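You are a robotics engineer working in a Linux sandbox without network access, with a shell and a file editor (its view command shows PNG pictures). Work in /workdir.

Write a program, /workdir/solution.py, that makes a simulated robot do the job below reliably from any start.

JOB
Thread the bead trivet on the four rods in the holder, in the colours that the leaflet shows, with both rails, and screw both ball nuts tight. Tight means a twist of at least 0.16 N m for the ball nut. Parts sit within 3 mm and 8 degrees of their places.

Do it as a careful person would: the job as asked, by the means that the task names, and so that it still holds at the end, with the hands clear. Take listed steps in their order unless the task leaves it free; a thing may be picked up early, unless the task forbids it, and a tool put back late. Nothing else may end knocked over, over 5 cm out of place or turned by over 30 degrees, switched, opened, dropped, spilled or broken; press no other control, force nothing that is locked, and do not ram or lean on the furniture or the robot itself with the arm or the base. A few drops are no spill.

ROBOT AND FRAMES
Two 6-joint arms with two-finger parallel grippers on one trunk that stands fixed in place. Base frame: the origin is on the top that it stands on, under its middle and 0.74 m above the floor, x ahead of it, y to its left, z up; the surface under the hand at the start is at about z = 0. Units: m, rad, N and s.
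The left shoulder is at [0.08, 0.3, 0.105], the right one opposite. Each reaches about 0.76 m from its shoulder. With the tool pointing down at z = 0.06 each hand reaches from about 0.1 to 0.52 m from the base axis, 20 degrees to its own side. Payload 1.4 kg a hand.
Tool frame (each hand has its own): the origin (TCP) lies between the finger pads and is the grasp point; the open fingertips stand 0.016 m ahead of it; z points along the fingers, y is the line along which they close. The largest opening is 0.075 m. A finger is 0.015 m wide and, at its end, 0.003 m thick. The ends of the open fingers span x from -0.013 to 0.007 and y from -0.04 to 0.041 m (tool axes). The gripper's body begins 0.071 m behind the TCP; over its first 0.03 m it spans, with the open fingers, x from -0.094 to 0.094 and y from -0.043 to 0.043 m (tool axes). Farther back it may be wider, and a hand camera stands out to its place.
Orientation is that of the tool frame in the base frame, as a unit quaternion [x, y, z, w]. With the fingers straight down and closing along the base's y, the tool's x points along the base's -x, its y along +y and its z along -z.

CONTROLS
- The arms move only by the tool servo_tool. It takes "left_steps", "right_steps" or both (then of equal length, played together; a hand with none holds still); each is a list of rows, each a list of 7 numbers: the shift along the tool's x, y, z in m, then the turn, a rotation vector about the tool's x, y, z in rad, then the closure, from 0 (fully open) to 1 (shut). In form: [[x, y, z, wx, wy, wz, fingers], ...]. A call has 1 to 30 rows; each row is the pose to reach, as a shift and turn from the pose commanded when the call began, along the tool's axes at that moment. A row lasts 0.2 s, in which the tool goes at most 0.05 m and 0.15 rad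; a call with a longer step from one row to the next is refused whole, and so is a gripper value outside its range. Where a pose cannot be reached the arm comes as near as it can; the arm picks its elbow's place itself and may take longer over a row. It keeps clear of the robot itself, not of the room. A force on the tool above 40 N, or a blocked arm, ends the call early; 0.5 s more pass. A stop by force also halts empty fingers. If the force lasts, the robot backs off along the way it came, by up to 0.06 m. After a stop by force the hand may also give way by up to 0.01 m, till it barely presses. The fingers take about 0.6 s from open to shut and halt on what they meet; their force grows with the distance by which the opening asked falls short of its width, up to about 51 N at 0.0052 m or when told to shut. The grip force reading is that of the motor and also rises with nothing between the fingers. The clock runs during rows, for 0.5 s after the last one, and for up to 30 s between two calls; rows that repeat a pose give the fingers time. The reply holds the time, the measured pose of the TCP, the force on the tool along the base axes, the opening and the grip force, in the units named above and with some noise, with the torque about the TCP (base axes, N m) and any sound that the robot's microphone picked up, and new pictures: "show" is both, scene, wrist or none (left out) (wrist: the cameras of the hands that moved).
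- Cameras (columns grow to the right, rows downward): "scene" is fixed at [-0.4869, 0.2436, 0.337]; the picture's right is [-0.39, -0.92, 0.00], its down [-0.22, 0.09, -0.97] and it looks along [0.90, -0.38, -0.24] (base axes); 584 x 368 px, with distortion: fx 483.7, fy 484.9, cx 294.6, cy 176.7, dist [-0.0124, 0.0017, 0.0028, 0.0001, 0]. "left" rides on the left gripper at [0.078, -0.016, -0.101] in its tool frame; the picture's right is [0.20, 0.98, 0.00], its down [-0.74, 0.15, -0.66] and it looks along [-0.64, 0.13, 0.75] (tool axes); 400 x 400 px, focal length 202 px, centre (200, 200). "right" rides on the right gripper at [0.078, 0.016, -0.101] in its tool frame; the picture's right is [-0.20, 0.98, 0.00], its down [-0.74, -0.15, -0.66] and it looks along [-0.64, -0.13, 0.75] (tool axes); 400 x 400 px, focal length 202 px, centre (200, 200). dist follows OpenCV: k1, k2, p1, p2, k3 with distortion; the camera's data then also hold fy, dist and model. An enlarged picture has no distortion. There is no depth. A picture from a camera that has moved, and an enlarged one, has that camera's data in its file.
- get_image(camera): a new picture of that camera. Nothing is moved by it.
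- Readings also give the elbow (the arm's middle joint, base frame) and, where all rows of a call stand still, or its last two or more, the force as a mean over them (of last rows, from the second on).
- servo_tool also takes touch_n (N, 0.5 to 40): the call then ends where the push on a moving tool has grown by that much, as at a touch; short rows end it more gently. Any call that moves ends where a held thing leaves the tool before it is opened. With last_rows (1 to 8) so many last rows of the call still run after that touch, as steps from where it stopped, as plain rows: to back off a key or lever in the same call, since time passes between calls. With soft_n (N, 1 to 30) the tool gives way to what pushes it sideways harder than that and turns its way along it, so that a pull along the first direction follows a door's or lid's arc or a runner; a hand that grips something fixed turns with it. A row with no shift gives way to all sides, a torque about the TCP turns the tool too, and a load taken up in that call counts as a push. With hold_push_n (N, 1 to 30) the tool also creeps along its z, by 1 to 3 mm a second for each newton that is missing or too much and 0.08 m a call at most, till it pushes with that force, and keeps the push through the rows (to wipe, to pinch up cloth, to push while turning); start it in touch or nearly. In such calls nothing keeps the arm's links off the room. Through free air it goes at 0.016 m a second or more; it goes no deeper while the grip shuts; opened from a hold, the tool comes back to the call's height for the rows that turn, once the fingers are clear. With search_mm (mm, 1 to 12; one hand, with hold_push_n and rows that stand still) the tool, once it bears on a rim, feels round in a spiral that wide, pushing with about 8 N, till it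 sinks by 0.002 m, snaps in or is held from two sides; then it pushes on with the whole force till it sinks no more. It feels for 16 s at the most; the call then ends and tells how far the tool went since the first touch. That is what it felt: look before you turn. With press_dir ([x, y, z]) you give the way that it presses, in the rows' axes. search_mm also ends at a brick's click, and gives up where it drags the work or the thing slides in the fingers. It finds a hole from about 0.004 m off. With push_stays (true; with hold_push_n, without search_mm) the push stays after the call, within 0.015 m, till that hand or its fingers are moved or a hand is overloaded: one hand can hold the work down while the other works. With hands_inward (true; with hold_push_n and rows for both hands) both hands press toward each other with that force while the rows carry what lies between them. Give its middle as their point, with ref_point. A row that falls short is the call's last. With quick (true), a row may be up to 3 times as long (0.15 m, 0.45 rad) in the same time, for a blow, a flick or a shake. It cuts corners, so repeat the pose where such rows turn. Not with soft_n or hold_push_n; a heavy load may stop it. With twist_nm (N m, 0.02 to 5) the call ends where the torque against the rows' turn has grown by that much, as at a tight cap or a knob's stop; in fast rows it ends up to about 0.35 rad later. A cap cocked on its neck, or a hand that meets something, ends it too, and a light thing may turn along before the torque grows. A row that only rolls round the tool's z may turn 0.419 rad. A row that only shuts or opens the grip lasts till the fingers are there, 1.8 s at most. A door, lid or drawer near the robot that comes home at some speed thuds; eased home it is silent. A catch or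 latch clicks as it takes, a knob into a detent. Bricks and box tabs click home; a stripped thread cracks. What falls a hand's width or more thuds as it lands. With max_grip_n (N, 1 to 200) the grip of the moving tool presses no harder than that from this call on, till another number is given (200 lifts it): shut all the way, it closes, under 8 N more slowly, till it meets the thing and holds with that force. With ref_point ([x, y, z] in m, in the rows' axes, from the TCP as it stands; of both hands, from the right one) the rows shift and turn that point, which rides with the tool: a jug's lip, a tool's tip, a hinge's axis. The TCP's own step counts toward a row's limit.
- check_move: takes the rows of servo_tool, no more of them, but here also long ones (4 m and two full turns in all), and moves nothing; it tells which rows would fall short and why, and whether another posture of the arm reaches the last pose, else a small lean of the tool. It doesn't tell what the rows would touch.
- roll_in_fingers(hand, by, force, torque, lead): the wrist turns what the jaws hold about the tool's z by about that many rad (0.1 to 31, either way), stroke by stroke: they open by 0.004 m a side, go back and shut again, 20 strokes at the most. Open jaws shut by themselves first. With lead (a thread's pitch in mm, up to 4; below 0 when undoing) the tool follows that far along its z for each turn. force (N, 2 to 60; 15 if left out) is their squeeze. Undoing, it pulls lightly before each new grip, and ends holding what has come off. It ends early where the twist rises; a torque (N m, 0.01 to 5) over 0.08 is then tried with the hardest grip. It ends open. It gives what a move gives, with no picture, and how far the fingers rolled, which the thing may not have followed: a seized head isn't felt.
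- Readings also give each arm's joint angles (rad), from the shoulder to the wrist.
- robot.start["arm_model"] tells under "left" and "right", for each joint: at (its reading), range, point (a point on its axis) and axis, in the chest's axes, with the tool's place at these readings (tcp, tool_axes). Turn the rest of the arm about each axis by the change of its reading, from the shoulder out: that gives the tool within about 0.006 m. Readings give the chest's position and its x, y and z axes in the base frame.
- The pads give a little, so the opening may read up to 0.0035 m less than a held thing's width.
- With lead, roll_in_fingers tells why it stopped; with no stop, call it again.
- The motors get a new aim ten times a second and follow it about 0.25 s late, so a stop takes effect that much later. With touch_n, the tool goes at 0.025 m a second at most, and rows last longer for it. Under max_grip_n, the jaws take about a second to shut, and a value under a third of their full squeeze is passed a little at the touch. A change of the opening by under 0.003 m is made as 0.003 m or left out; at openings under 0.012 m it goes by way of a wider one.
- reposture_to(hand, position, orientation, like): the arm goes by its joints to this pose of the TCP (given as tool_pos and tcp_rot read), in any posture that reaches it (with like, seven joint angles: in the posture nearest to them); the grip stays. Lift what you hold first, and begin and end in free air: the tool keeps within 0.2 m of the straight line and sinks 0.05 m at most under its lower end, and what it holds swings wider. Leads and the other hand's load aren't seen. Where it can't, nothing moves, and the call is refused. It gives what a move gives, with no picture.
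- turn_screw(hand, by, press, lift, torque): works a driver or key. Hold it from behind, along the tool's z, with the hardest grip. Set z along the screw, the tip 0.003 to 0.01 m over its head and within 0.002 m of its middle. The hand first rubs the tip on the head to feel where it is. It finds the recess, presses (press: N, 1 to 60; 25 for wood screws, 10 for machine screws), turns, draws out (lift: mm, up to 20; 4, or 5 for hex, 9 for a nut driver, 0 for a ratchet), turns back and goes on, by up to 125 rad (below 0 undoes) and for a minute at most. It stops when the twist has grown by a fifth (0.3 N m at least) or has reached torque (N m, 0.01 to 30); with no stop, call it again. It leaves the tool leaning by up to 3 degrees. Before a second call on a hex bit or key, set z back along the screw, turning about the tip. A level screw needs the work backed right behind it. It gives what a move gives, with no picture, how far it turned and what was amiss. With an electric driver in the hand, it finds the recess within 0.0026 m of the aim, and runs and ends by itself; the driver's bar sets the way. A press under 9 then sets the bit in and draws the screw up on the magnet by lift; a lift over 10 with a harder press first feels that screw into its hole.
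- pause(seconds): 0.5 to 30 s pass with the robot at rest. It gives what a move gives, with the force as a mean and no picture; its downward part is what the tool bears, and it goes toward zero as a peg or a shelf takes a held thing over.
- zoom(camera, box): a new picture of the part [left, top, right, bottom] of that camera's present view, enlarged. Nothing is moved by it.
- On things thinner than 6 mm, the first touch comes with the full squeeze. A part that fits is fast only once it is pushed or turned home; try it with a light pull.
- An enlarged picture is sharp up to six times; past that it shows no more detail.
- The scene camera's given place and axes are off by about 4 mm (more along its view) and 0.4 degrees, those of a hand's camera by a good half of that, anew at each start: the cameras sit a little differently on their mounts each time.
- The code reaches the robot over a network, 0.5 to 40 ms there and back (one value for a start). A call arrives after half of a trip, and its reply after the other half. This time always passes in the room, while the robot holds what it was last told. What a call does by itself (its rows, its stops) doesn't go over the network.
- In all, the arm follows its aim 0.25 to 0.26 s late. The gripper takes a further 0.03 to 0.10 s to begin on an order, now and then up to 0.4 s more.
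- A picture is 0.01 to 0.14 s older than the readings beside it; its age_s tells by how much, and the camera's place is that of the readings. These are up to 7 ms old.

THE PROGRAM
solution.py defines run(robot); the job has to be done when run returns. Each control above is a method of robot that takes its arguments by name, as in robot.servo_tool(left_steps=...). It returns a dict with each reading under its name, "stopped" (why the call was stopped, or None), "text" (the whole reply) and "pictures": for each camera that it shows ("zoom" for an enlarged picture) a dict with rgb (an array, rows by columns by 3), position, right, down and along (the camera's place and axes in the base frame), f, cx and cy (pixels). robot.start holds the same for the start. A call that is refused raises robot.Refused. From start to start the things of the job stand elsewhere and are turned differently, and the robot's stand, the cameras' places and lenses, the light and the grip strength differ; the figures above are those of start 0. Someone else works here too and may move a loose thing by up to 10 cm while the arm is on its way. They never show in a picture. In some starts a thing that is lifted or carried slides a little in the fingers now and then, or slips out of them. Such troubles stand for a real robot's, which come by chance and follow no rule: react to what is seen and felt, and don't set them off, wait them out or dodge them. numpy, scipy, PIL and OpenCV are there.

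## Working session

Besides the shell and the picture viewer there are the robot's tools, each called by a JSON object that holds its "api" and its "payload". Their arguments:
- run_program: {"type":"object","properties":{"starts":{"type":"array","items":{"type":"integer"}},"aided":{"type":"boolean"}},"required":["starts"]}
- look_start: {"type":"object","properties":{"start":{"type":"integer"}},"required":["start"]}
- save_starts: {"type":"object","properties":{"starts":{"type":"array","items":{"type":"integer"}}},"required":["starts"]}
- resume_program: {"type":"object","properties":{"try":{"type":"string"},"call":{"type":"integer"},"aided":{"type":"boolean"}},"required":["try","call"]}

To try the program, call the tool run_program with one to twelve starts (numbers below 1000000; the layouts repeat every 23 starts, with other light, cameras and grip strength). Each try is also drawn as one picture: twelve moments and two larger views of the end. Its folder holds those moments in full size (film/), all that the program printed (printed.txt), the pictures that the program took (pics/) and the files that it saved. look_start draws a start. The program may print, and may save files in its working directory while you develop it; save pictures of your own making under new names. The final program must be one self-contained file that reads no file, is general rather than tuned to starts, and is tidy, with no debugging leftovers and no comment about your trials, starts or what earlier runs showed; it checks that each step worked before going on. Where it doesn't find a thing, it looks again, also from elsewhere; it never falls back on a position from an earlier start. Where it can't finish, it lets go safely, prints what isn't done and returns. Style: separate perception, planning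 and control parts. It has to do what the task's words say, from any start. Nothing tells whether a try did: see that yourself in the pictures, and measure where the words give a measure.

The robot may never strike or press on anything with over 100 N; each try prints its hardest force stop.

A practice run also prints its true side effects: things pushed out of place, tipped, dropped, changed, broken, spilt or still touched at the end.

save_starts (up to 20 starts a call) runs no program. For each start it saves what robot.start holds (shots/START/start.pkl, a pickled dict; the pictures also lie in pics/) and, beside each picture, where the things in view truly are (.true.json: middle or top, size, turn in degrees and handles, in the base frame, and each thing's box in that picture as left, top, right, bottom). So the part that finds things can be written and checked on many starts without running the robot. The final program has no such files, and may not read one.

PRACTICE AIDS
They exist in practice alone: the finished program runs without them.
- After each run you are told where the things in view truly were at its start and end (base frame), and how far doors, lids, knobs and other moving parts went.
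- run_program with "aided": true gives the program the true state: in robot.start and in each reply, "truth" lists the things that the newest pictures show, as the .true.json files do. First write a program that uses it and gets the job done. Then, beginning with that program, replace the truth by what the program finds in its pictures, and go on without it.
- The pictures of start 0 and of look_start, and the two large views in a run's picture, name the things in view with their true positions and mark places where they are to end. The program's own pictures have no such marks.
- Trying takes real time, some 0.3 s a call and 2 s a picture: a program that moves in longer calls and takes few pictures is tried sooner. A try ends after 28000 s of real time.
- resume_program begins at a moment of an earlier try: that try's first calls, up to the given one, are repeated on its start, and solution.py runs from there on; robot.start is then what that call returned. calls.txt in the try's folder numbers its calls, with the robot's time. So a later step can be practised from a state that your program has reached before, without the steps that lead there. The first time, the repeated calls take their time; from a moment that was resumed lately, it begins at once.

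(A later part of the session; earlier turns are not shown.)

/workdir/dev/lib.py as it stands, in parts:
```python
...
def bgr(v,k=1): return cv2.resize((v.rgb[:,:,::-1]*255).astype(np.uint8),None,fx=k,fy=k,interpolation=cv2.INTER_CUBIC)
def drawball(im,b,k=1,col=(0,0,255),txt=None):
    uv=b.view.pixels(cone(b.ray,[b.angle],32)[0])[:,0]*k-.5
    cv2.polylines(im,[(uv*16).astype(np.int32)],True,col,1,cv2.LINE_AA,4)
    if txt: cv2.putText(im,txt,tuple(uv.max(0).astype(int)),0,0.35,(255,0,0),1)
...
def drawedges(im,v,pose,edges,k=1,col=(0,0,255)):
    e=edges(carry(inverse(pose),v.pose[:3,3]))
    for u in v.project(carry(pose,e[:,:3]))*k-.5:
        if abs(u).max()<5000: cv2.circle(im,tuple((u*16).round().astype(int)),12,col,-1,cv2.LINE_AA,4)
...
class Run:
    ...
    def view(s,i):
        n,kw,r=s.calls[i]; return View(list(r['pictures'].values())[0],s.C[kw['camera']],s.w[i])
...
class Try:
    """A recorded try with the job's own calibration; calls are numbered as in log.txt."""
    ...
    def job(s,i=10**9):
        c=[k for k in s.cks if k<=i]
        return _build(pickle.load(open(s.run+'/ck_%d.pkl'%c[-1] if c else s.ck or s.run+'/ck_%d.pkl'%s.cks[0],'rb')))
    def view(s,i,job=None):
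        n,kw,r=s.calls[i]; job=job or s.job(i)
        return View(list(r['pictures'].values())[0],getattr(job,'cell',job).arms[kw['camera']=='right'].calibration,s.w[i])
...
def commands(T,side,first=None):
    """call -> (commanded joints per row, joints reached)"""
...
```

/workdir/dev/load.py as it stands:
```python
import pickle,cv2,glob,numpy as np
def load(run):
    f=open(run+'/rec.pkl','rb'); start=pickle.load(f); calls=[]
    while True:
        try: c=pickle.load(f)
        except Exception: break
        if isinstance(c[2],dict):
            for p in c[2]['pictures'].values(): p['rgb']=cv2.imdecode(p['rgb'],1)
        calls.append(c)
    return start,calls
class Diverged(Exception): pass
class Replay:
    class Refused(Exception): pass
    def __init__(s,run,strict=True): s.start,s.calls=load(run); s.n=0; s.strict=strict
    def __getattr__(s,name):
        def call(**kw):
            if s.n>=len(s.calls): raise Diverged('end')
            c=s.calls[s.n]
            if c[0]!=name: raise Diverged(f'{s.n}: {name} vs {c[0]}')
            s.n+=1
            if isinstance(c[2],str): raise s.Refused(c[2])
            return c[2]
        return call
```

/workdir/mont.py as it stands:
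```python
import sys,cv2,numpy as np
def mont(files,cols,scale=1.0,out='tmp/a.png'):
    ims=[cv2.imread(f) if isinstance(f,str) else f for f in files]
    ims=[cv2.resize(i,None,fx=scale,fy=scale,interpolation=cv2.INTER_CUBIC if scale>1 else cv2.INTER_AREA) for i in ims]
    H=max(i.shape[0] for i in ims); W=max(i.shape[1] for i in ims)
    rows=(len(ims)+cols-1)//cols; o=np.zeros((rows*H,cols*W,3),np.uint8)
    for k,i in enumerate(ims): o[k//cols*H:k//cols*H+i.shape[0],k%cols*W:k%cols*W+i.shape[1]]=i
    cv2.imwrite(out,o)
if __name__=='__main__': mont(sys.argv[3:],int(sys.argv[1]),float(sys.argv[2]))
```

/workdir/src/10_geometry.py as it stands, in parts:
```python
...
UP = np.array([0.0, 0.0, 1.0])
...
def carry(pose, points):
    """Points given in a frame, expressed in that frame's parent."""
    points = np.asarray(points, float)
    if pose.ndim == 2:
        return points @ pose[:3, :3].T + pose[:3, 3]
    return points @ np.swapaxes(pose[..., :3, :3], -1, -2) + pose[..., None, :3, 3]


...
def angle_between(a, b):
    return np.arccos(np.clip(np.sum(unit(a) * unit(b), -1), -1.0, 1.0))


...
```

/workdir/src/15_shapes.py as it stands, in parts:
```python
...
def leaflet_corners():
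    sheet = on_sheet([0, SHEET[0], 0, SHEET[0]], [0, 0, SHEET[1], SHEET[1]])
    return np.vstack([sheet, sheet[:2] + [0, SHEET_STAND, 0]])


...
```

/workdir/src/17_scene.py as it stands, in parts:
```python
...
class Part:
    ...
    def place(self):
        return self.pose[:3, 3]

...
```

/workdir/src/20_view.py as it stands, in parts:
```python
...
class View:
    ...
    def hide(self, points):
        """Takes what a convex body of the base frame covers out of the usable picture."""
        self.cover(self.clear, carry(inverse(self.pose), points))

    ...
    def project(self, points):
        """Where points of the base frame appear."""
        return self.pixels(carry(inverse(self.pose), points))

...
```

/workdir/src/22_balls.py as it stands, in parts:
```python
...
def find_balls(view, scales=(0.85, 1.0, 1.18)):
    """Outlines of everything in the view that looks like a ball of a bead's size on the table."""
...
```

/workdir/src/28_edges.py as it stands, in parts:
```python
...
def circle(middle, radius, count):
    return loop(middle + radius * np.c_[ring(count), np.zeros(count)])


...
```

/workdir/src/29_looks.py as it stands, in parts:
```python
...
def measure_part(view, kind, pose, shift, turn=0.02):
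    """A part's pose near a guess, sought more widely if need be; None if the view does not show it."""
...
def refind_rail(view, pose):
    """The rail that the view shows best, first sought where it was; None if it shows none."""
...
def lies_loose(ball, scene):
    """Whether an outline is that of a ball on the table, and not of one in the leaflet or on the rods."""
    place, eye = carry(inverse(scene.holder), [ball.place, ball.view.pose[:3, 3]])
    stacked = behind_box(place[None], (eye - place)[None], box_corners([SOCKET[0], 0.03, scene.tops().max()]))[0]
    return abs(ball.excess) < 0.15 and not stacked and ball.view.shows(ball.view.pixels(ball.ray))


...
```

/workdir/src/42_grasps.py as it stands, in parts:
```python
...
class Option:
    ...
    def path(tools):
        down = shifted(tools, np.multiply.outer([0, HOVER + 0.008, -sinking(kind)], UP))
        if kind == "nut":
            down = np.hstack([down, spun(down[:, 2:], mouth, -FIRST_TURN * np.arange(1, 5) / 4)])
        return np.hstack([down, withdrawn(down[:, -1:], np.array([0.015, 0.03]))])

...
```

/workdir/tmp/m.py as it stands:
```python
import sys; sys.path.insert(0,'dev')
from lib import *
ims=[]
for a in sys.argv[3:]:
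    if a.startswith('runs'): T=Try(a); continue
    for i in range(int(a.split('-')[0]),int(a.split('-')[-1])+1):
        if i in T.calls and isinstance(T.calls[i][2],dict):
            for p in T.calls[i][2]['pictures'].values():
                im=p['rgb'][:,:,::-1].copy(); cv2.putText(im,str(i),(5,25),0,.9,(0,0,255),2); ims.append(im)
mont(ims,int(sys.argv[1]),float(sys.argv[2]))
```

View /workdir/tmp/a.png

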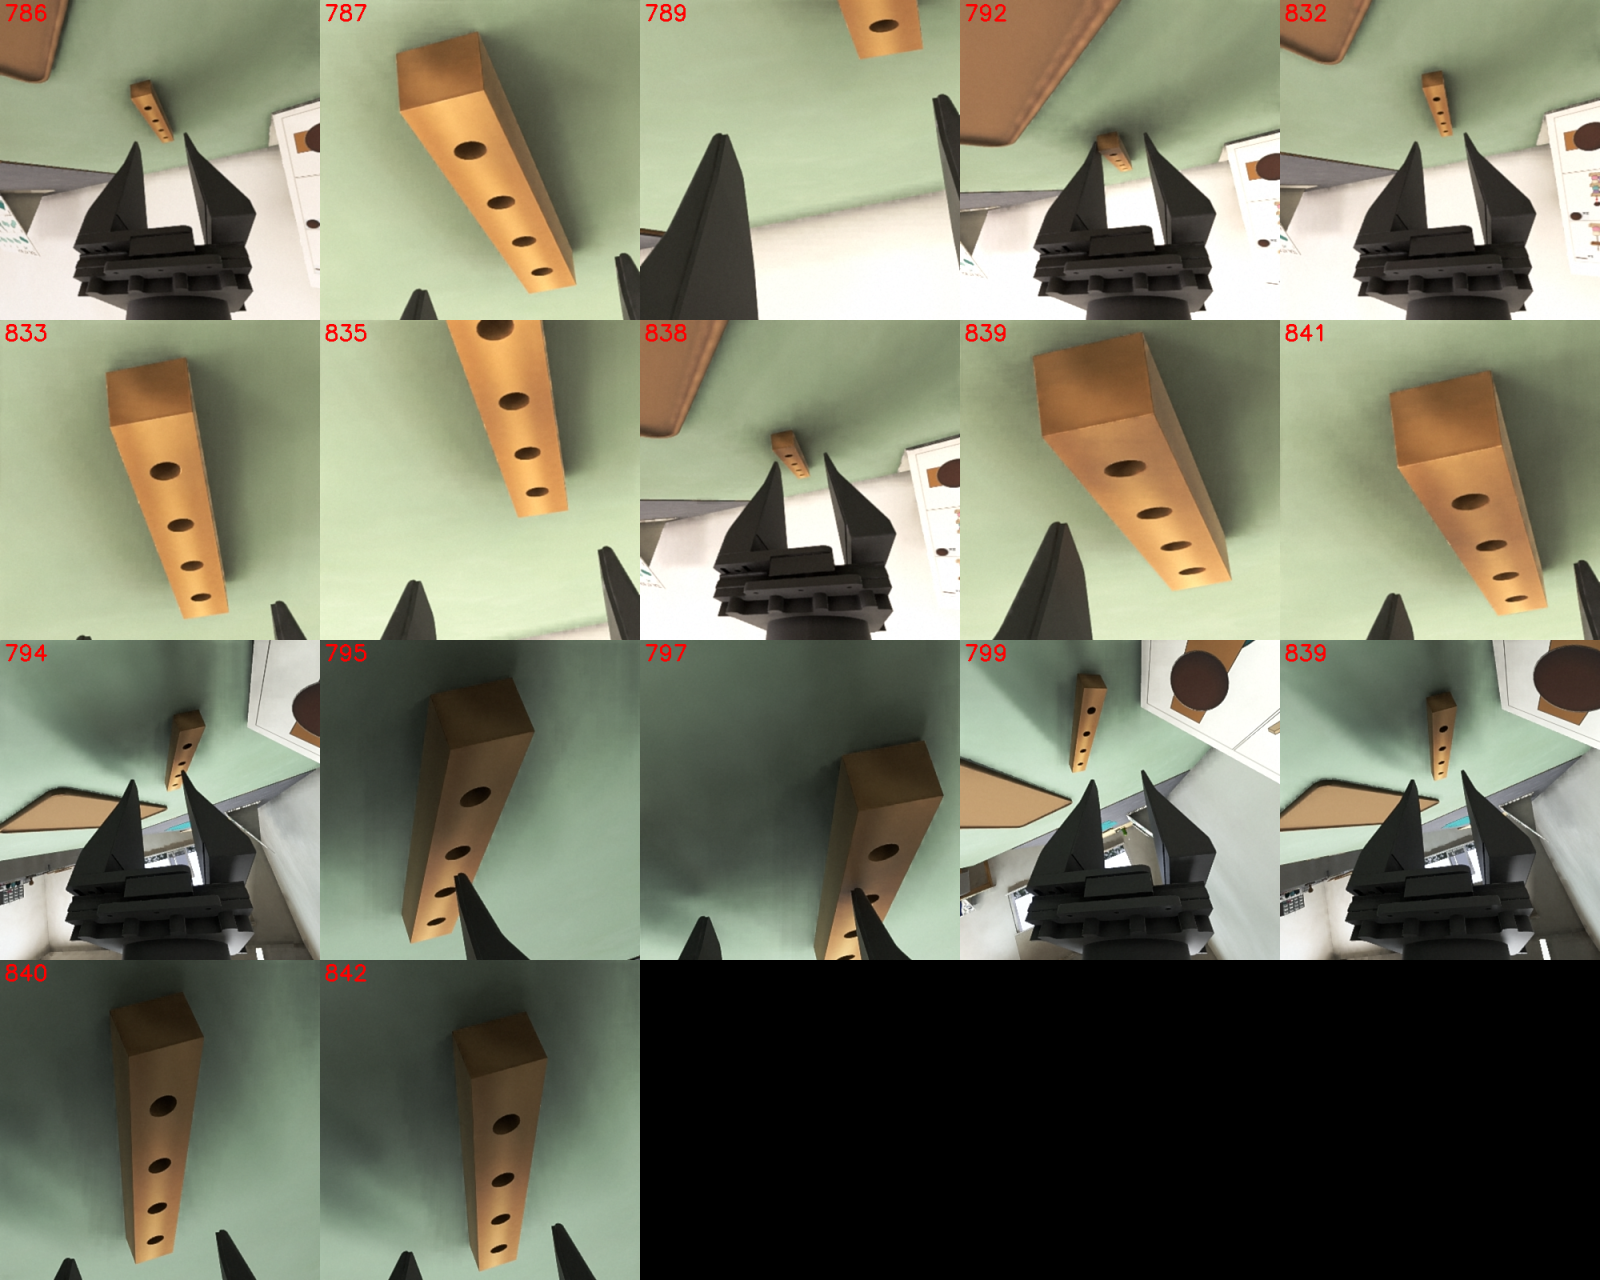

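```bash
cd /workdir && cat > tmp/d6.py <<'E'
import sys; sys.path.insert(0,'/workdir/dev')
from lib import *
np.set_printoptions(precision=3,suppress=True)
for run,a,b in (('runs/024_start16',785,792),('runs/024_start16',831,836),('runs/024_start5',793,798),('runs/024_start5',838,843)):
    T=Try(run); C=commands(T,'right')
    for i in range(a,b):
        n,kw,r=T.calls[i]
        if i in C: print(i,n,'cmd',C[i][0][-1],'got',C[i][1],r['right_tool_pos'],r['right_force'],len(C[i][0])); print(r['text'][:100]) if 'short' in r['text'] else 0
        elif n in('zoom','get_image'): v=T.view(i); print(i,n,v.joints,list(r['pictures'].values())[0].get('age_s'))
    print()
E
python3 tmp/d6.py
```

```text
785 servo_tool cmd [-0.001  0.959  0.76   0.919  1.372 -0.299] got [ 0.004  0.943  0.771  0.934  1.384 -0.289] [0.6209, -0.2791, 0.053] [-2.2, -1.0, -0.5] 20
786 get_image [ 0.004  0.941  0.775  0.931  1.384 -0.288] 0.043
787 zoom [ 0.003  0.941  0.776  0.928  1.383 -0.288] 0.043
788 servo_tool cmd [-0.005  1.219  0.335  1.119  1.335 -0.342] got [-0.002  1.273  0.297  1.155  1.346 -0.333] [0.636, -0.278, 0.0067] [1.4, 1.1, -1.0] 5
789 zoom [-0.002  1.268  0.312  1.149  1.346 -0.332] 0.045
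790 servo_tool cmd [-0.021  1.079  0.58   1.061  1.332 -0.352] got [-0.011  1.065  0.588  1.028  1.346 -0.339] [0.6295, -0.2834, 0.0398] [-3.5, 0.5, -0.5] 5
791 servo_tool cmd [-0.034  0.919  0.893  0.771  1.274 -0.357] got [-0.026  0.915  0.916  0.764  1.292 -0.346] [0.6304, -0.2834, 0.0362] [-3.0, 0.0, -1.4] 4

831 servo_tool cmd [-0.014  0.97   0.729  0.963  1.311 -0.4  ] got [-0.017  0.953  0.721  0.979  1.323 -0.39 ] [0.6217, -0.2848, 0.0616] [-1.4, -0.2, -0.6] 17
832 get_image [-0.017  0.953  0.722  0.979  1.323 -0.389] 0.014
833 zoom [-0.017  0.953  0.723  0.979  1.323 -0.389] 0.046
834 servo_tool cmd [ 0.     1.141  0.46   1.073  1.339 -0.349] got [-0.004  1.127  0.482  1.065  1.331 -0.355] [0.6366, -0.2773, 0.0367] [2.1, -0.2, 1.5] 5
835 zoom [-0.004  1.125  0.486  1.063  1.331 -0.355] 0.014

793 servo_tool cmd [0.3   1.065 0.575 1.14  2.149 1.339] got [0.302 1.05  0.613 1.126 2.136 1.326] [0.6205, -0.1811, 0.0475] [-2.4, -1.1, -0.7] 20
794 get_image [0.303 1.063 0.59  1.136 2.138 1.325] 0.048
795 zoom [0.303 1.063 0.589 1.136 2.138 1.325] 0.027
796 servo_tool cmd [0.297 1.142 0.457 1.196 2.151 1.358] got [0.299 1.114 0.466 1.169 2.136 1.347] [0.6339, -0.1784, 0.0564] [-3.3, -1.2, -0.3] 3
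797 zoom [0.3   1.138 0.423 1.192 2.138 1.346] 0.052

838 servo_tool cmd [0.312 1.036 0.614 1.093 2.148 1.338] got [0.309 1.013 0.625 1.086 2.133 1.326] [0.6274, -0.1741, 0.0667] [-3.2, -0.4, -1.6] 22
839 get_image [0.309 1.026 0.603 1.096 2.134 1.325] 0.026
840 zoom [0.309 1.025 0.603 1.096 2.135 1.327] 0.048
841 servo_tool cmd [0.303 1.105 0.494 1.154 2.149 1.356] got [0.305 1.074 0.524 1.133 2.138 1.346] [0.6332, -0.1751, 0.0626] [-3.8, -1.1, -0.8] 3
842 zoom [0.306 1.095 0.484 1.152 2.14  1.345] 0.047
```

```bash
cd /workdir && cat > tmp/d7.py <<'E'
import sys; sys.path.insert(0,'/workdir/dev')
from lib import *
np.set_printoptions(precision=3,suppress=True)
ims=[]
for run,g,a,b in (('runs/024_start16',786,787,789),('runs/024_start16',832,833,835),('runs/024_start5',794,795,797),('runs/024_start5',839,840,842)):
    T=Try(run); job=T.job(g); rail=[p for p in job.cell.scene.loose if p.kind=='rail'][0]
    print(job.cell.arms[1].calibration.values)
    pose=refind_rail(T.view(g),rail.pose); pose=measure_part(T.view(a),'rail',pose,.005)
    for i in (a,b):
        v=T.view(i); im=bgr(v); drawedges(im,v,pose,rail_edges); ims.append(im)
        tool=v.calibration.tool(v.joints)
        print(i,v.joints,'cam',v.pose[:3,3],'tool',tool[:3,3],'tilt',np.degrees(angle_between(tool[:3,2],-UP)),'rail',pose[:3,3], list(T.calls[i][2]['pictures'].values())[0]['position'])
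mont(ims,4,1)
E
python3 tmp/d7.py
```

```text
[ 0.022  0.015 -0.018 -0.084 -0.022 -0.021  0.003 -0.004 -0.002 -0.     0.001  0.    -0.006 -0.003 -0.001]
787 [ 0.003  0.941  0.776  0.928  1.383 -0.288] cam [ 0.515 -0.3    0.094] tool [ 0.636 -0.266  0.058] tilt 35.50121366080969 rail [ 0.682 -0.252 -0.005] [ 0.505 -0.304  0.101]
789 [-0.002  1.268  0.312  1.149  1.346 -0.332] cam [ 0.533 -0.305  0.052] tool [ 0.649 -0.264  0.008] tilt 31.809412434802724 rail [ 0.682 -0.252 -0.005] [ 0.524 -0.309  0.061]
[ 0.022  0.015 -0.018 -0.084 -0.022 -0.021  0.003 -0.004 -0.002 -0.     0.001  0.    -0.006 -0.003 -0.001]
833 [-0.017  0.953  0.723  0.979  1.323 -0.389] cam [ 0.519 -0.317  0.1  ] tool [ 0.636 -0.272  0.067] tilt 36.187876432692356 rail [ 0.681 -0.249 -0.005] [ 0.507 -0.321  0.107]
835 [-0.004  1.125  0.486  1.063  1.331 -0.355] cam [ 0.533 -0.307  0.078] tool [ 0.651 -0.264  0.041] tilt 34.99240917064366 rail [ 0.681 -0.249 -0.005] [ 0.523 -0.312  0.085]
[ 0.013  0.008 -0.021  0.072  0.012  0.015 -0.008  0.008  0.003  0.    -0.002 -0.     0.003 -0.005 -0.001]
795 [0.303 1.063 0.589 1.136 2.138 1.325] cam [ 0.56  -0.074  0.083] tool [ 0.609 -0.184  0.044] tilt 36.45971319613825 rail [ 0.646 -0.2    0.005] [ 0.568 -0.071  0.085]
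797 [0.3   1.138 0.423 1.192 2.138 1.346] cam [ 0.573 -0.072  0.091] tool [ 0.622 -0.182  0.051] tilt 37.38608544580501 rail [ 0.646 -0.2    0.005] [ 0.582 -0.068  0.093]
[ 0.013  0.008 -0.021  0.072  0.012  0.015 -0.008  0.008  0.003  0.    -0.002 -0.     0.003 -0.005 -0.001]
840 [0.309 1.025 0.603 1.096 2.135 1.327] cam [ 0.564 -0.069  0.101] tool [ 0.617 -0.178  0.062] tilt 37.97107741184479 rail [ 0.645 -0.197  0.004] [ 0.573 -0.066  0.104]
842 [0.306 1.095 0.484 1.152 2.14  1.345] cam [ 0.572 -0.069  0.097] tool [ 0.622 -0.179  0.058] tilt 38.04600387781501 rail [ 0.645 -0.197  0.004] [ 0.58  -0.065  0.1  ]
```

View /workdir/tmp/a.png

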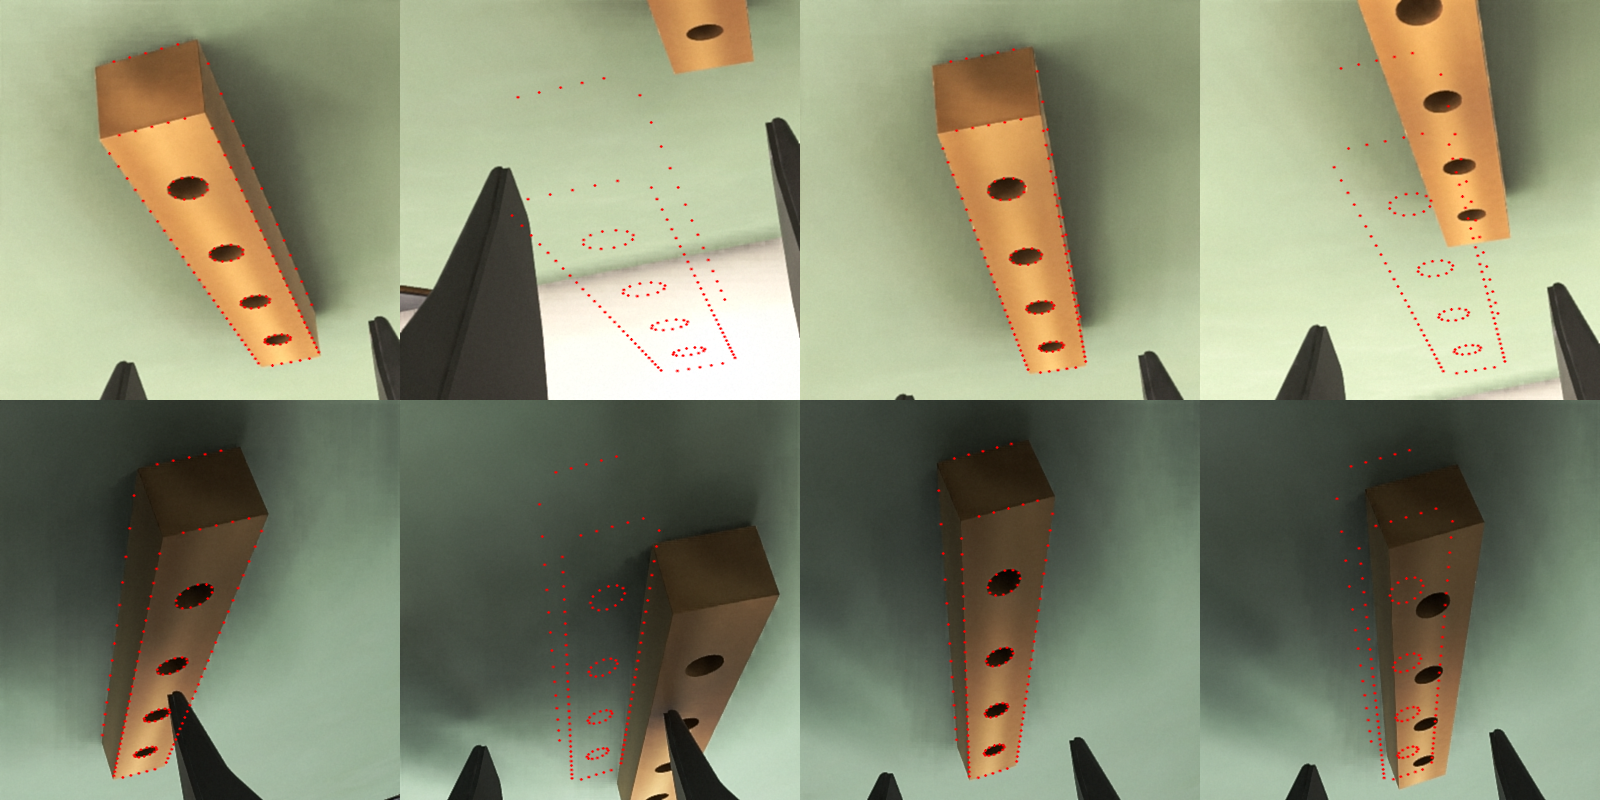

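```bash
cd /workdir && for f in runs/02[0-4]*/log.txt; do echo $f; grep -B6 -A3 -E "not where it was|has moved" $f | grep -E "==|new|stock|!!" | sed 's/stock.*/stock/' | cut -c1-90; done
```

```text
runs/020_start11/log.txt
769 new nut [344. -21.  10.]
769 !! the nut part is not where it was
774 !! the nut part does not show where it should be
runs/021_start11/log.txt
769 new nut [344. -21.  10.]
769 !! the nut part is not where it was
runs/022_start11/log.txt
769 new nut [343. -20.  11.]
769 !! the nut part is not where it was
runs/023_start15/log.txt
296 == rail [0, 1, 2, 3] right [ 255. -145.    0.] False 2.5
299 !! the rail part has moved
299 == rail [0, 1, 2, 3] right [ 281. -136.   -5.] True 3.5
479 == cream [2] left [182. 142.   4.] True 1.9
481 !! the cream part is not where it was
518 stock
518 == cream [2] left [182. 145.   4.] True 2.0
runs/023_start16/log.txt
291 == pink [2] right [ 523. -347.    4.] True 2.4
293 new pink [ 494. -348.   15.]
293 !! the pink part is not where it was
293 == pink [2] right [ 494. -348.    4.] False 5.1
runs/023_start19/log.txt
runs/023_start4/log.txt
runs/024_start1/log.txt
111 == purple [2] right [186.  62.   4.] True 1.4
113 new purple [210.   1.  15.]
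113 !! the purple part is not where it was
113 == purple [2] left [210.   1.   4.] True 1.6
861 == nut [3] right [411. -16.   0.] True 3.9
863 !! the nut part is not where it was
863 == nut [3] right [382.  -3.  -0.] True 3.3
884 !! the nut part is not on its rod
922 stock
922 == nut [3] left [336.  20.  -0.] True 3.3
925 !! the nut part is not where it was
962 stock
962 == nut [3] right [337.  18.  -0.] True 2.7
runs/024_start10/log.txt
181 == cream [0] right [171.  14.   4.] True 0.5
183 !! the cream part is not where it was
221 stock
221 == cream [0] right [219.  63.   4.] True 0.8
runs/024_start13/log.txt
450 == cream [1] left [150.  -9.   4.] True 1.3
452 !! the cream part is not where it was
489 stock
489 == cream [1] left [162. -80.   4.] True 1.3
runs/024_start16/log.txt
111 == purple [2] left [ 226. -109.    4.] True 1.6
114 !! the purple part is not where it was
152 stock
152 == purple [2] left [ 260. -152.    4.] True 1.7
155 !! the purple part is not where it was
192 stock
192 == purple [2] left [ 149. -102.    4.] True 2.3
532 == cream [2] left [ 183. -141.    4.] True 1.4
535 new cream [197. -67.  15.]
535 !! the cream part is not where it was
535 == cream [2] left [197. -67.   4.] True 1.3
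789 !! the rail part does not show where it should be
790 == rail [0, 1, 2, 3] right [ 682. -252.   -5.] False 7.0
792 !! the rail part is not where it was
830 stock
830 == rail [0, 1, 2, 3] right [ 664. -256.    0.] False 8.4
runs/024_start3/log.txt
501 == purple [0] right [212.  57.   4.] True 0.5
503 !! the purple part is not where it was
541 stock
541 == purple [0] right [ 557. -419.    4.] True 1.0
642 == purple [3] right [215.  54.   4.] True 0.6
644 !! the purple part is not where it was
682 stock
682 == purple [3] left [215.  54.   4.] True 1.6
runs/024_start4/log.txt
175 == cream [0] right [155.  11.   4.] True 0.5
177 new cream [212.  -6.  15.]
177 !! the cream part is not where it was
177 == cream [0] right [212.  -6.   4.] True 0.6
793 == nut [3] right [ 301. -181.    0.] True 1.8
795 !! the nut part has moved
795 == nut [3] right [ 298. -162.   -0.] True 2.2
runs/024_start5/log.txt
249 == pink [2] right [ 616. -365.    4.] True 2.6
251 !! the pink part is not where it was
289 stock
289 == pink [2] right [ 616. -366.    4.] True 3.7
364 == rail [0, 1, 2, 3] right [ 634. -218.    0.] True 16.2
366 !! the rail part is not where it was
404 stock
404 == rail [0, 1, 2, 3] left [264. 180.   0.] False 4.0
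797 !! the rail part does not show where it should be
797 == rail [0, 1, 2, 3] right [ 646. -200.    5.] False 13.2
799 !! the rail part is not where it was
837 stock
837 == rail [0, 1, 2, 3] right [ 636. -208.    0.] False 13.8
1134 !! the nut part does not show where it should be
1134 == nut [3] right [ 256. -636.    0.] False 3.6
1137 !! the nut part does not show where it should be
1137 == nut [3] right [ 305. -566.    0.] False 3.7
1139 !! the nut part is not where it was
1139 == nut [3] right [ 258. -640.    0.] False 5.6
1141 new purple [ 334. -589.   15.]
1141 new nut [ 356. -672.   11.]
1141 new cream [ 336. -624.   15.]
1141 new teal [ 321. -646.   15.]
1141 new nut [ 301. -567.   11.]
1141 !! the nut part is not where it was
1141 == nut [3] right [ 301. -567.    0.] False 5.6
1143 new nut [ 257. -638.   11.]
runs/024_start6/log.txt
```

```bash
cd /workdir && cat > tmp/d8.py <<'E'
import sys; sys.path.insert(0,'/workdir/dev')
from lib import *
np.set_printoptions(precision=3,suppress=True)
ims=[]
for run,i,p in (('023_start15',481,(182,142)),('024_start3',503,(212,57)),('024_start3',644,(215,54)),('024_start16',114,(226,-109)),('024_start16',155,(260,-152)),('024_start5',251,(616,-365)),('024_start5',366,(634,-218)),('024_start1',925,(336,20)),('024_start10',183,(171,14)),('024_start13',452,(150,-9)),('024_start1',863,(411,-16)),('024_start16',792,(682,-252))):
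    T=Try('runs/'+run); job=T.job(i); sc=job.cell.scene; v=T.view(i,job); v.hide(carry(sc.leaflet,leaflet_corners()))
    im=bgr(v); im[v.clear==0]//=2; cv2.circle(im,tuple(v.project(np.r_[np.array(p)/1e3,.015]).astype(int)),3,(0,255,255),-1)
    print(run,i,v.joints)
    for b in find_balls(v):
        drawball(im,b,txt='%s %.2f'%(b.kind,b.excess))
        if np.linalg.norm(b.place[:2]-np.array(p)/1e3)<.04: print('   ',b.kind,b.place,b.excess,b.support,lies_loose(b,sc))
    cv2.putText(im,run[4:]+' %d'%i,(5,20),0,.6,(0,0,255),2); ims.append(im)
mont(ims,4,1)
E
python3 tmp/d8.py
```

```text
023_start15 481 [ 1.09  -0.356  2.334  1.036  1.867  1.228]
024_start3 503 [1.195 0.243 1.805 0.718 1.568 0.02 ]
024_start3 644 [1.184 0.23  1.816 0.709 1.562 0.012]
024_start16 114 [ 1.151  0.361  1.647  0.74   1.4   -0.416]
024_start16 155 [ 1.121  0.571  1.325  0.846  1.383 -0.445]
024_start5 251 [-0.198  1.101  0.367  1.27   1.23  -0.847]
    cream [ 0.616 -0.33   0.015] 0.6172052006592856 0.9611048576662696 False
024_start5 366 [ 0.389  1.196  0.395  1.262  2.059 -1.855]
024_start1 925 [ 0.628  0.255  1.837  0.744  1.202 -0.878]
024_start10 183 [1.221 0.037 2.038 0.714 1.535 0.006]
024_start13 452 [ 1.225  0.007  2.065  0.739  1.394 -0.471]
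024_start1 863 [0.731 0.693 1.104 1.237 1.842 1.191]
    nut [ 0.382 -0.003  0.011] -0.016988810843433066 0.995468379213435 True
024_start16 792 [-0.026  0.913  0.919  0.761  1.293 -0.345]
```

View /workdir/tmp/a.png

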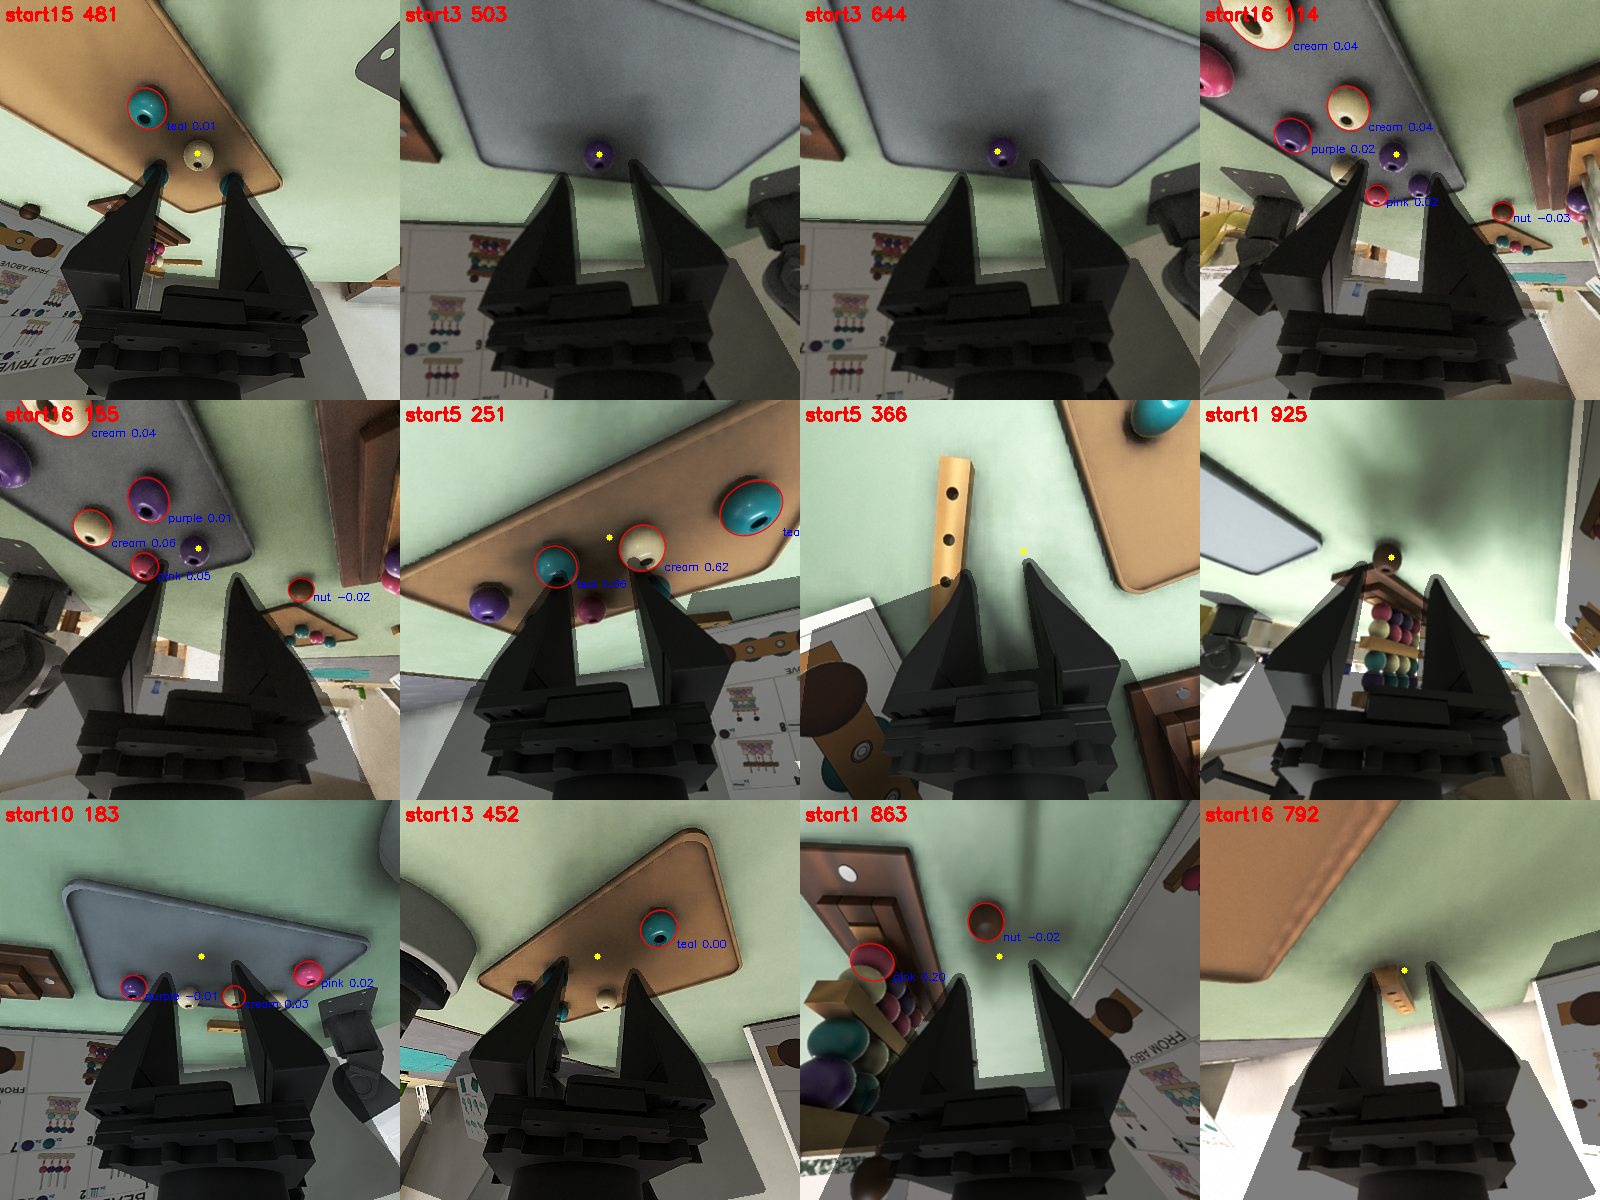

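```bash
cd /workdir && awk '$1>=596 && $1<=640' runs/024_start4/log.txt | cut -c1-150; echo; awk '$1>=675 && $1<=800' runs/024_start1/log.txt | cut -c1-150; echo; awk '$1>=690 && $1<=730' runs/024_start5/log.txt | cut -c1-150; python3 tmp/m.py 5 0.8 runs/024_start4 604-621 runs/024_start1 688-705 runs/024_start5 695-702
```

```text
596   holder sup 0.86 n 252 doubt 0.22 moved [-0.9  0.1 -0.2  1.3 -1.1  1.6]
596   share 0.9523809523809523
596 checkpoint
596 == teal [2] right [ 633. -350.    4.] True 2.3
599   part sup 0.82 n 72 moved [ 2.8  0.7 -2.8  0.   0.   0. ]
599   stands 1
601   part sup 0.89 n 72 moved [-0.2  1.6  0.4  0.   0.   0. ]
607   at [ 0.5  0.2 -0.   2.8  0.2 -2. ]
608   down [-1.1 -0.   0.7  1.2  4.4 -1.6] [ 1.3 -0.8  5.1]
611   part sup 0.07 n 55 moved [-1.   3.1 -9.6  0.   0.   0. ]
611 !! the teal part does not show between the fingers
617   part sup 1.00 n 45 moved [-1.9  0.7 -8.9  0.   0.   0. ]
617   axis 1.9 [ 1.9 -0.1 57.3]
618   holder sup 0.84 n 212 doubt 0.20 moved [ 0.1  0.2  0.3  3.3 -1.3  1.3]
624   aimed [-0.7  0.2 -0.  -1.7  4.2  2.3]
625   part sup 0.98 n 45 moved [-0.1  0.   0.   0.   0.   0. ]
625   axis 2.1 [ 2.1 -0.3 57.3]
626   holder sup 0.86 n 238 doubt 0.21 moved [ 0.6 -0.9  0.1  1.2  1.4 -2.8]
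626   miss [-0.  -0.7 -0.  -0.7  5.8 -0.5]
628   part sup 0.74 n 46 moved [-0.2  0.1  0.1  0.   0.   0. ]
629   holder sup 0.88 n 222 doubt 0.24 moved [  0.6   0.6  -1.9 -10.1  -4.1  -2.3]
629   sunk [ -1.1  -0.6 -14. ] [-1.5 -1.1 -0.4]
632   holder sup 0.93 n 234 doubt 0.27 moved [-1.8  0.4  1.9  6.6  1.4  5.5]
632   share 0.9508196721311475
632 checkpoint
632 == purple [3] right [ 607. -393.    4.] True 0.7
635   part sup 0.75 n 72 moved [ 2.  -0.6 -2.8  0.   0.   0. ]
635   stands 1
637   part sup 0.83 n 72 moved [ 0.1 -0.4 -0.1  0.   0.   0. ]

675 == rail [0, 1, 2, 3] left [ 150. -150.    0.] True 5.1
678   rail fits [(np.float64(0.93), 135), (np.float64(0.73), 135), (np.float64(0.7), 135)]
679   part sup 0.93 n 135 moved [-0.3  0.5  0.3 -2.6 25.9 -1.5]
681   part sup 0.99 n 135 moved [-1.6 -0.7  0.4 -1.2  4.1 -1.3]
690   at [-0.3  0.4 -0.   0.7 -1.4  0.2]
692   down [-0.1  0.4 -0.4 -0.2 -0.2  1. ] [-0.1  2.8  3.5]
696   part sup 0.31 n 88 moved [-1.  -0.7 -7.3 30.7 27.3 -8.7]
696 !! the rail part does not show between the fingers
702   part sup 0.94 n 99 moved [ -1.6   1.1 -11.5  75.4 105.1   4.4]
703   holder sup 0.75 n 160 doubt 0.51 moved [ 0.6  0.  -2.6 -9.  -1.6  0.8]
712   aimed [-0.3 -0.2 -0.   3.6 -2.   0.8]
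713   part sup 0.97 n 97 moved [-0.2  0.1  0.   1.8 -0.1 -0.5]
714   holder sup 0.94 n 115 doubt 0.46 moved [ 0.5 -0.4  0.8 -0.6  3.1 -0.4]
714   miss [ 0.4 -0.8 -0.   2.5  2.1  0.8]
729   aimed [-0.3  0.1 -0.  -2.4 -1.4 -1.7]
730   part sup 0.95 n 97 moved [ 0.  -0.  -0.   0.6 -0.5 -0.3]
731   holder sup 0.91 n 113 doubt 0.48 moved [-0.4 -0.5  0.  -0.2  0.8 -1. ]
731   miss [-0.8 -0.4 -0.  -3.1 -0.  -2.4]
749   aimed [-0.  -1.  -0.   0.3  0.3 -4.4]
750   part sup 0.94 n 97 moved [ 0.  -0.  -0.   0.6 -0.8 -0. ]
751   holder sup 0.95 n 116 doubt 0.47 moved [ 0.2  0.3 -0.1  0.5 -0.1  0.7]
751   miss [ 0.2 -0.7 -0.   0.1  0.9 -3.7]
769   aimed [ 1.7 -2.5 -0.  -0.9 -3.3 -2.4]
770   part sup 0.95 n 98 moved [-0.   0.   0.  -0.2  0.3  0.5]
771   holder sup 0.95 n 122 doubt 0.40 moved [ 0.3  0.3  0.1 -0.5  0.4  1.2]
771   miss [ 2.  -2.3 -0.  -1.  -3.  -1.7]
772 !! the rail part does not come to rest over its rod
779   part sup 0.96 n 97 moved [ 0.  -0.  -0.   1.4 -1.5 -1. ]
780   holder sup 0.72 n 166 doubt 0.69 moved [-2.  -0.2 -0.3 -1.7 -2.2 -0.2]
783   aimed [-0.1  0.2 -0.   0.6  0.6 -0.1]
784   part sup 0.97 n 97 moved [-0.  -0.  -0.  -0.   0.2 -0. ]
785   holder sup 0.93 n 115 doubt 0.47 moved [ 1.2 -0.1  0.5  0.7  1.5 -0.5]
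785   miss [ 1.1  0.  -0.   2.1  2.4 -0.5]
791   aimed [-0.4 -0.1 -0.  -2.5 -0.3  0.2]
792   part sup 0.96 n 97 moved [-0.   0.   0.  -0.3  0.5  0.4]
793   holder sup 0.95 n 113 doubt 0.46 moved [ 0.4  0.1 -0.2  1.  -0.4 -0.2]
793   miss [ 0.  -0.  -0.  -1.5 -1.4 -0.4]
795   part sup 0.83 n 98 moved [-0.1  0.1  0.  -1.3  1.   1. ]
796   holder sup 0.82 n 131 doubt 0.27 moved [ 0.9 -0.4 -0.6  1.6  0.7 -0.2]
796   sunk [  0.1   0.5 -16.2] [-0.4 -0.2  0.9]
799   holder sup 0.81 n 169 doubt 0.49 moved [-1.4  0.2 -0.4 -2.  -6.6 -2.2]
799   seen 0.73 133 [ 0.5 -0.8  0.1  7.1  9.8  5.3]
799 checkpoint
799 == nut [0] right [428. -51.  -0.] True 3.5

690   holder sup 0.86 n 230 doubt 0.31 moved [ 0.7  0.6 -0.1 -5.8  6.6 -0.9]
690   sunk [ -1.    0.4 -16.2] [-1.4 -2.4 -0.9]
693   holder sup 0.81 n 247 doubt 0.23 moved [-1.3 -0.4 -0.4  4.5 -6.3  0.2]
693   share 0.9761904761904762
693 checkpoint
693 == teal [2] right [ 653. -402.    4.] True 3.2
696   part sup 0.92 n 72 moved [-4.5 -2.2  2.3  0.   0.   0. ]
696   stands 1
698   part sup 0.04 n 72 moved [-1.8  1.3 -3.4  0.   0.   0. ]
698 !! the teal part does not show where it should be
699 == teal [2] right [ 659. -397.    6.] True 5.1
702   part sup 0.88 n 72 moved [-7.3 -1.6  4.6  0.   0.   0. ]
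702   stands 2
704   part sup 0.82 n 72 moved [-0.3 -0.  -1.9  0.   0.   0. ]
707   at [-0.4 -0.4 -0.  -2.7  2.1 -1.3]
709   down [-1.6 -0.9 -1.6 -4.8  9.1 -3.1] [ 1.7 -2.1  6. ]
712   part sup 1.00 n 37 moved [0.8 0.4 1.3 0.  0.  0. ]
712   axis 3.8 [ 3.7  0.6 57.2]
712   held [ 1.   0.1 -0.3] 0.0234
717   part sup 0.68 n 38 moved [-0.3  1.8 -0.8  0.   0.   0. ]
717   axis 5.6 [ 5.6  0.6 57. ]
718   holder sup 0.78 n 263 doubt 0.20 moved [ 2.5 -3.1 -1.5 -9.1  2.3  5. ]
721   aimed [-0.6 -0.3 -0.   0.4  0.3 -0.9]
722   part sup 0.63 n 38 moved [-0.2  1.3 -0.6  0.   0.   0. ]
722   axis 10.8 [10.7  1.1 56.3]
723   holder sup 0.77 n 271 doubt 0.21 moved [ 0.2  0.2 -0.3  0.   0.7 -1.2]
724 !! the teal part has rolled in the fingers
726 == put by right [ 270. -510.    0.] 1.2
728   part sup 0.78 n 37 moved [-1.7  1.8  2.   0.   0.   0. ]
728   axis 7.8 [-7.8 -0.2 56.8]
730   set [-0.1 -1.4 -5.4 -8.4 -7.9 -2.7] [-2.7  2.6  9.5]
```

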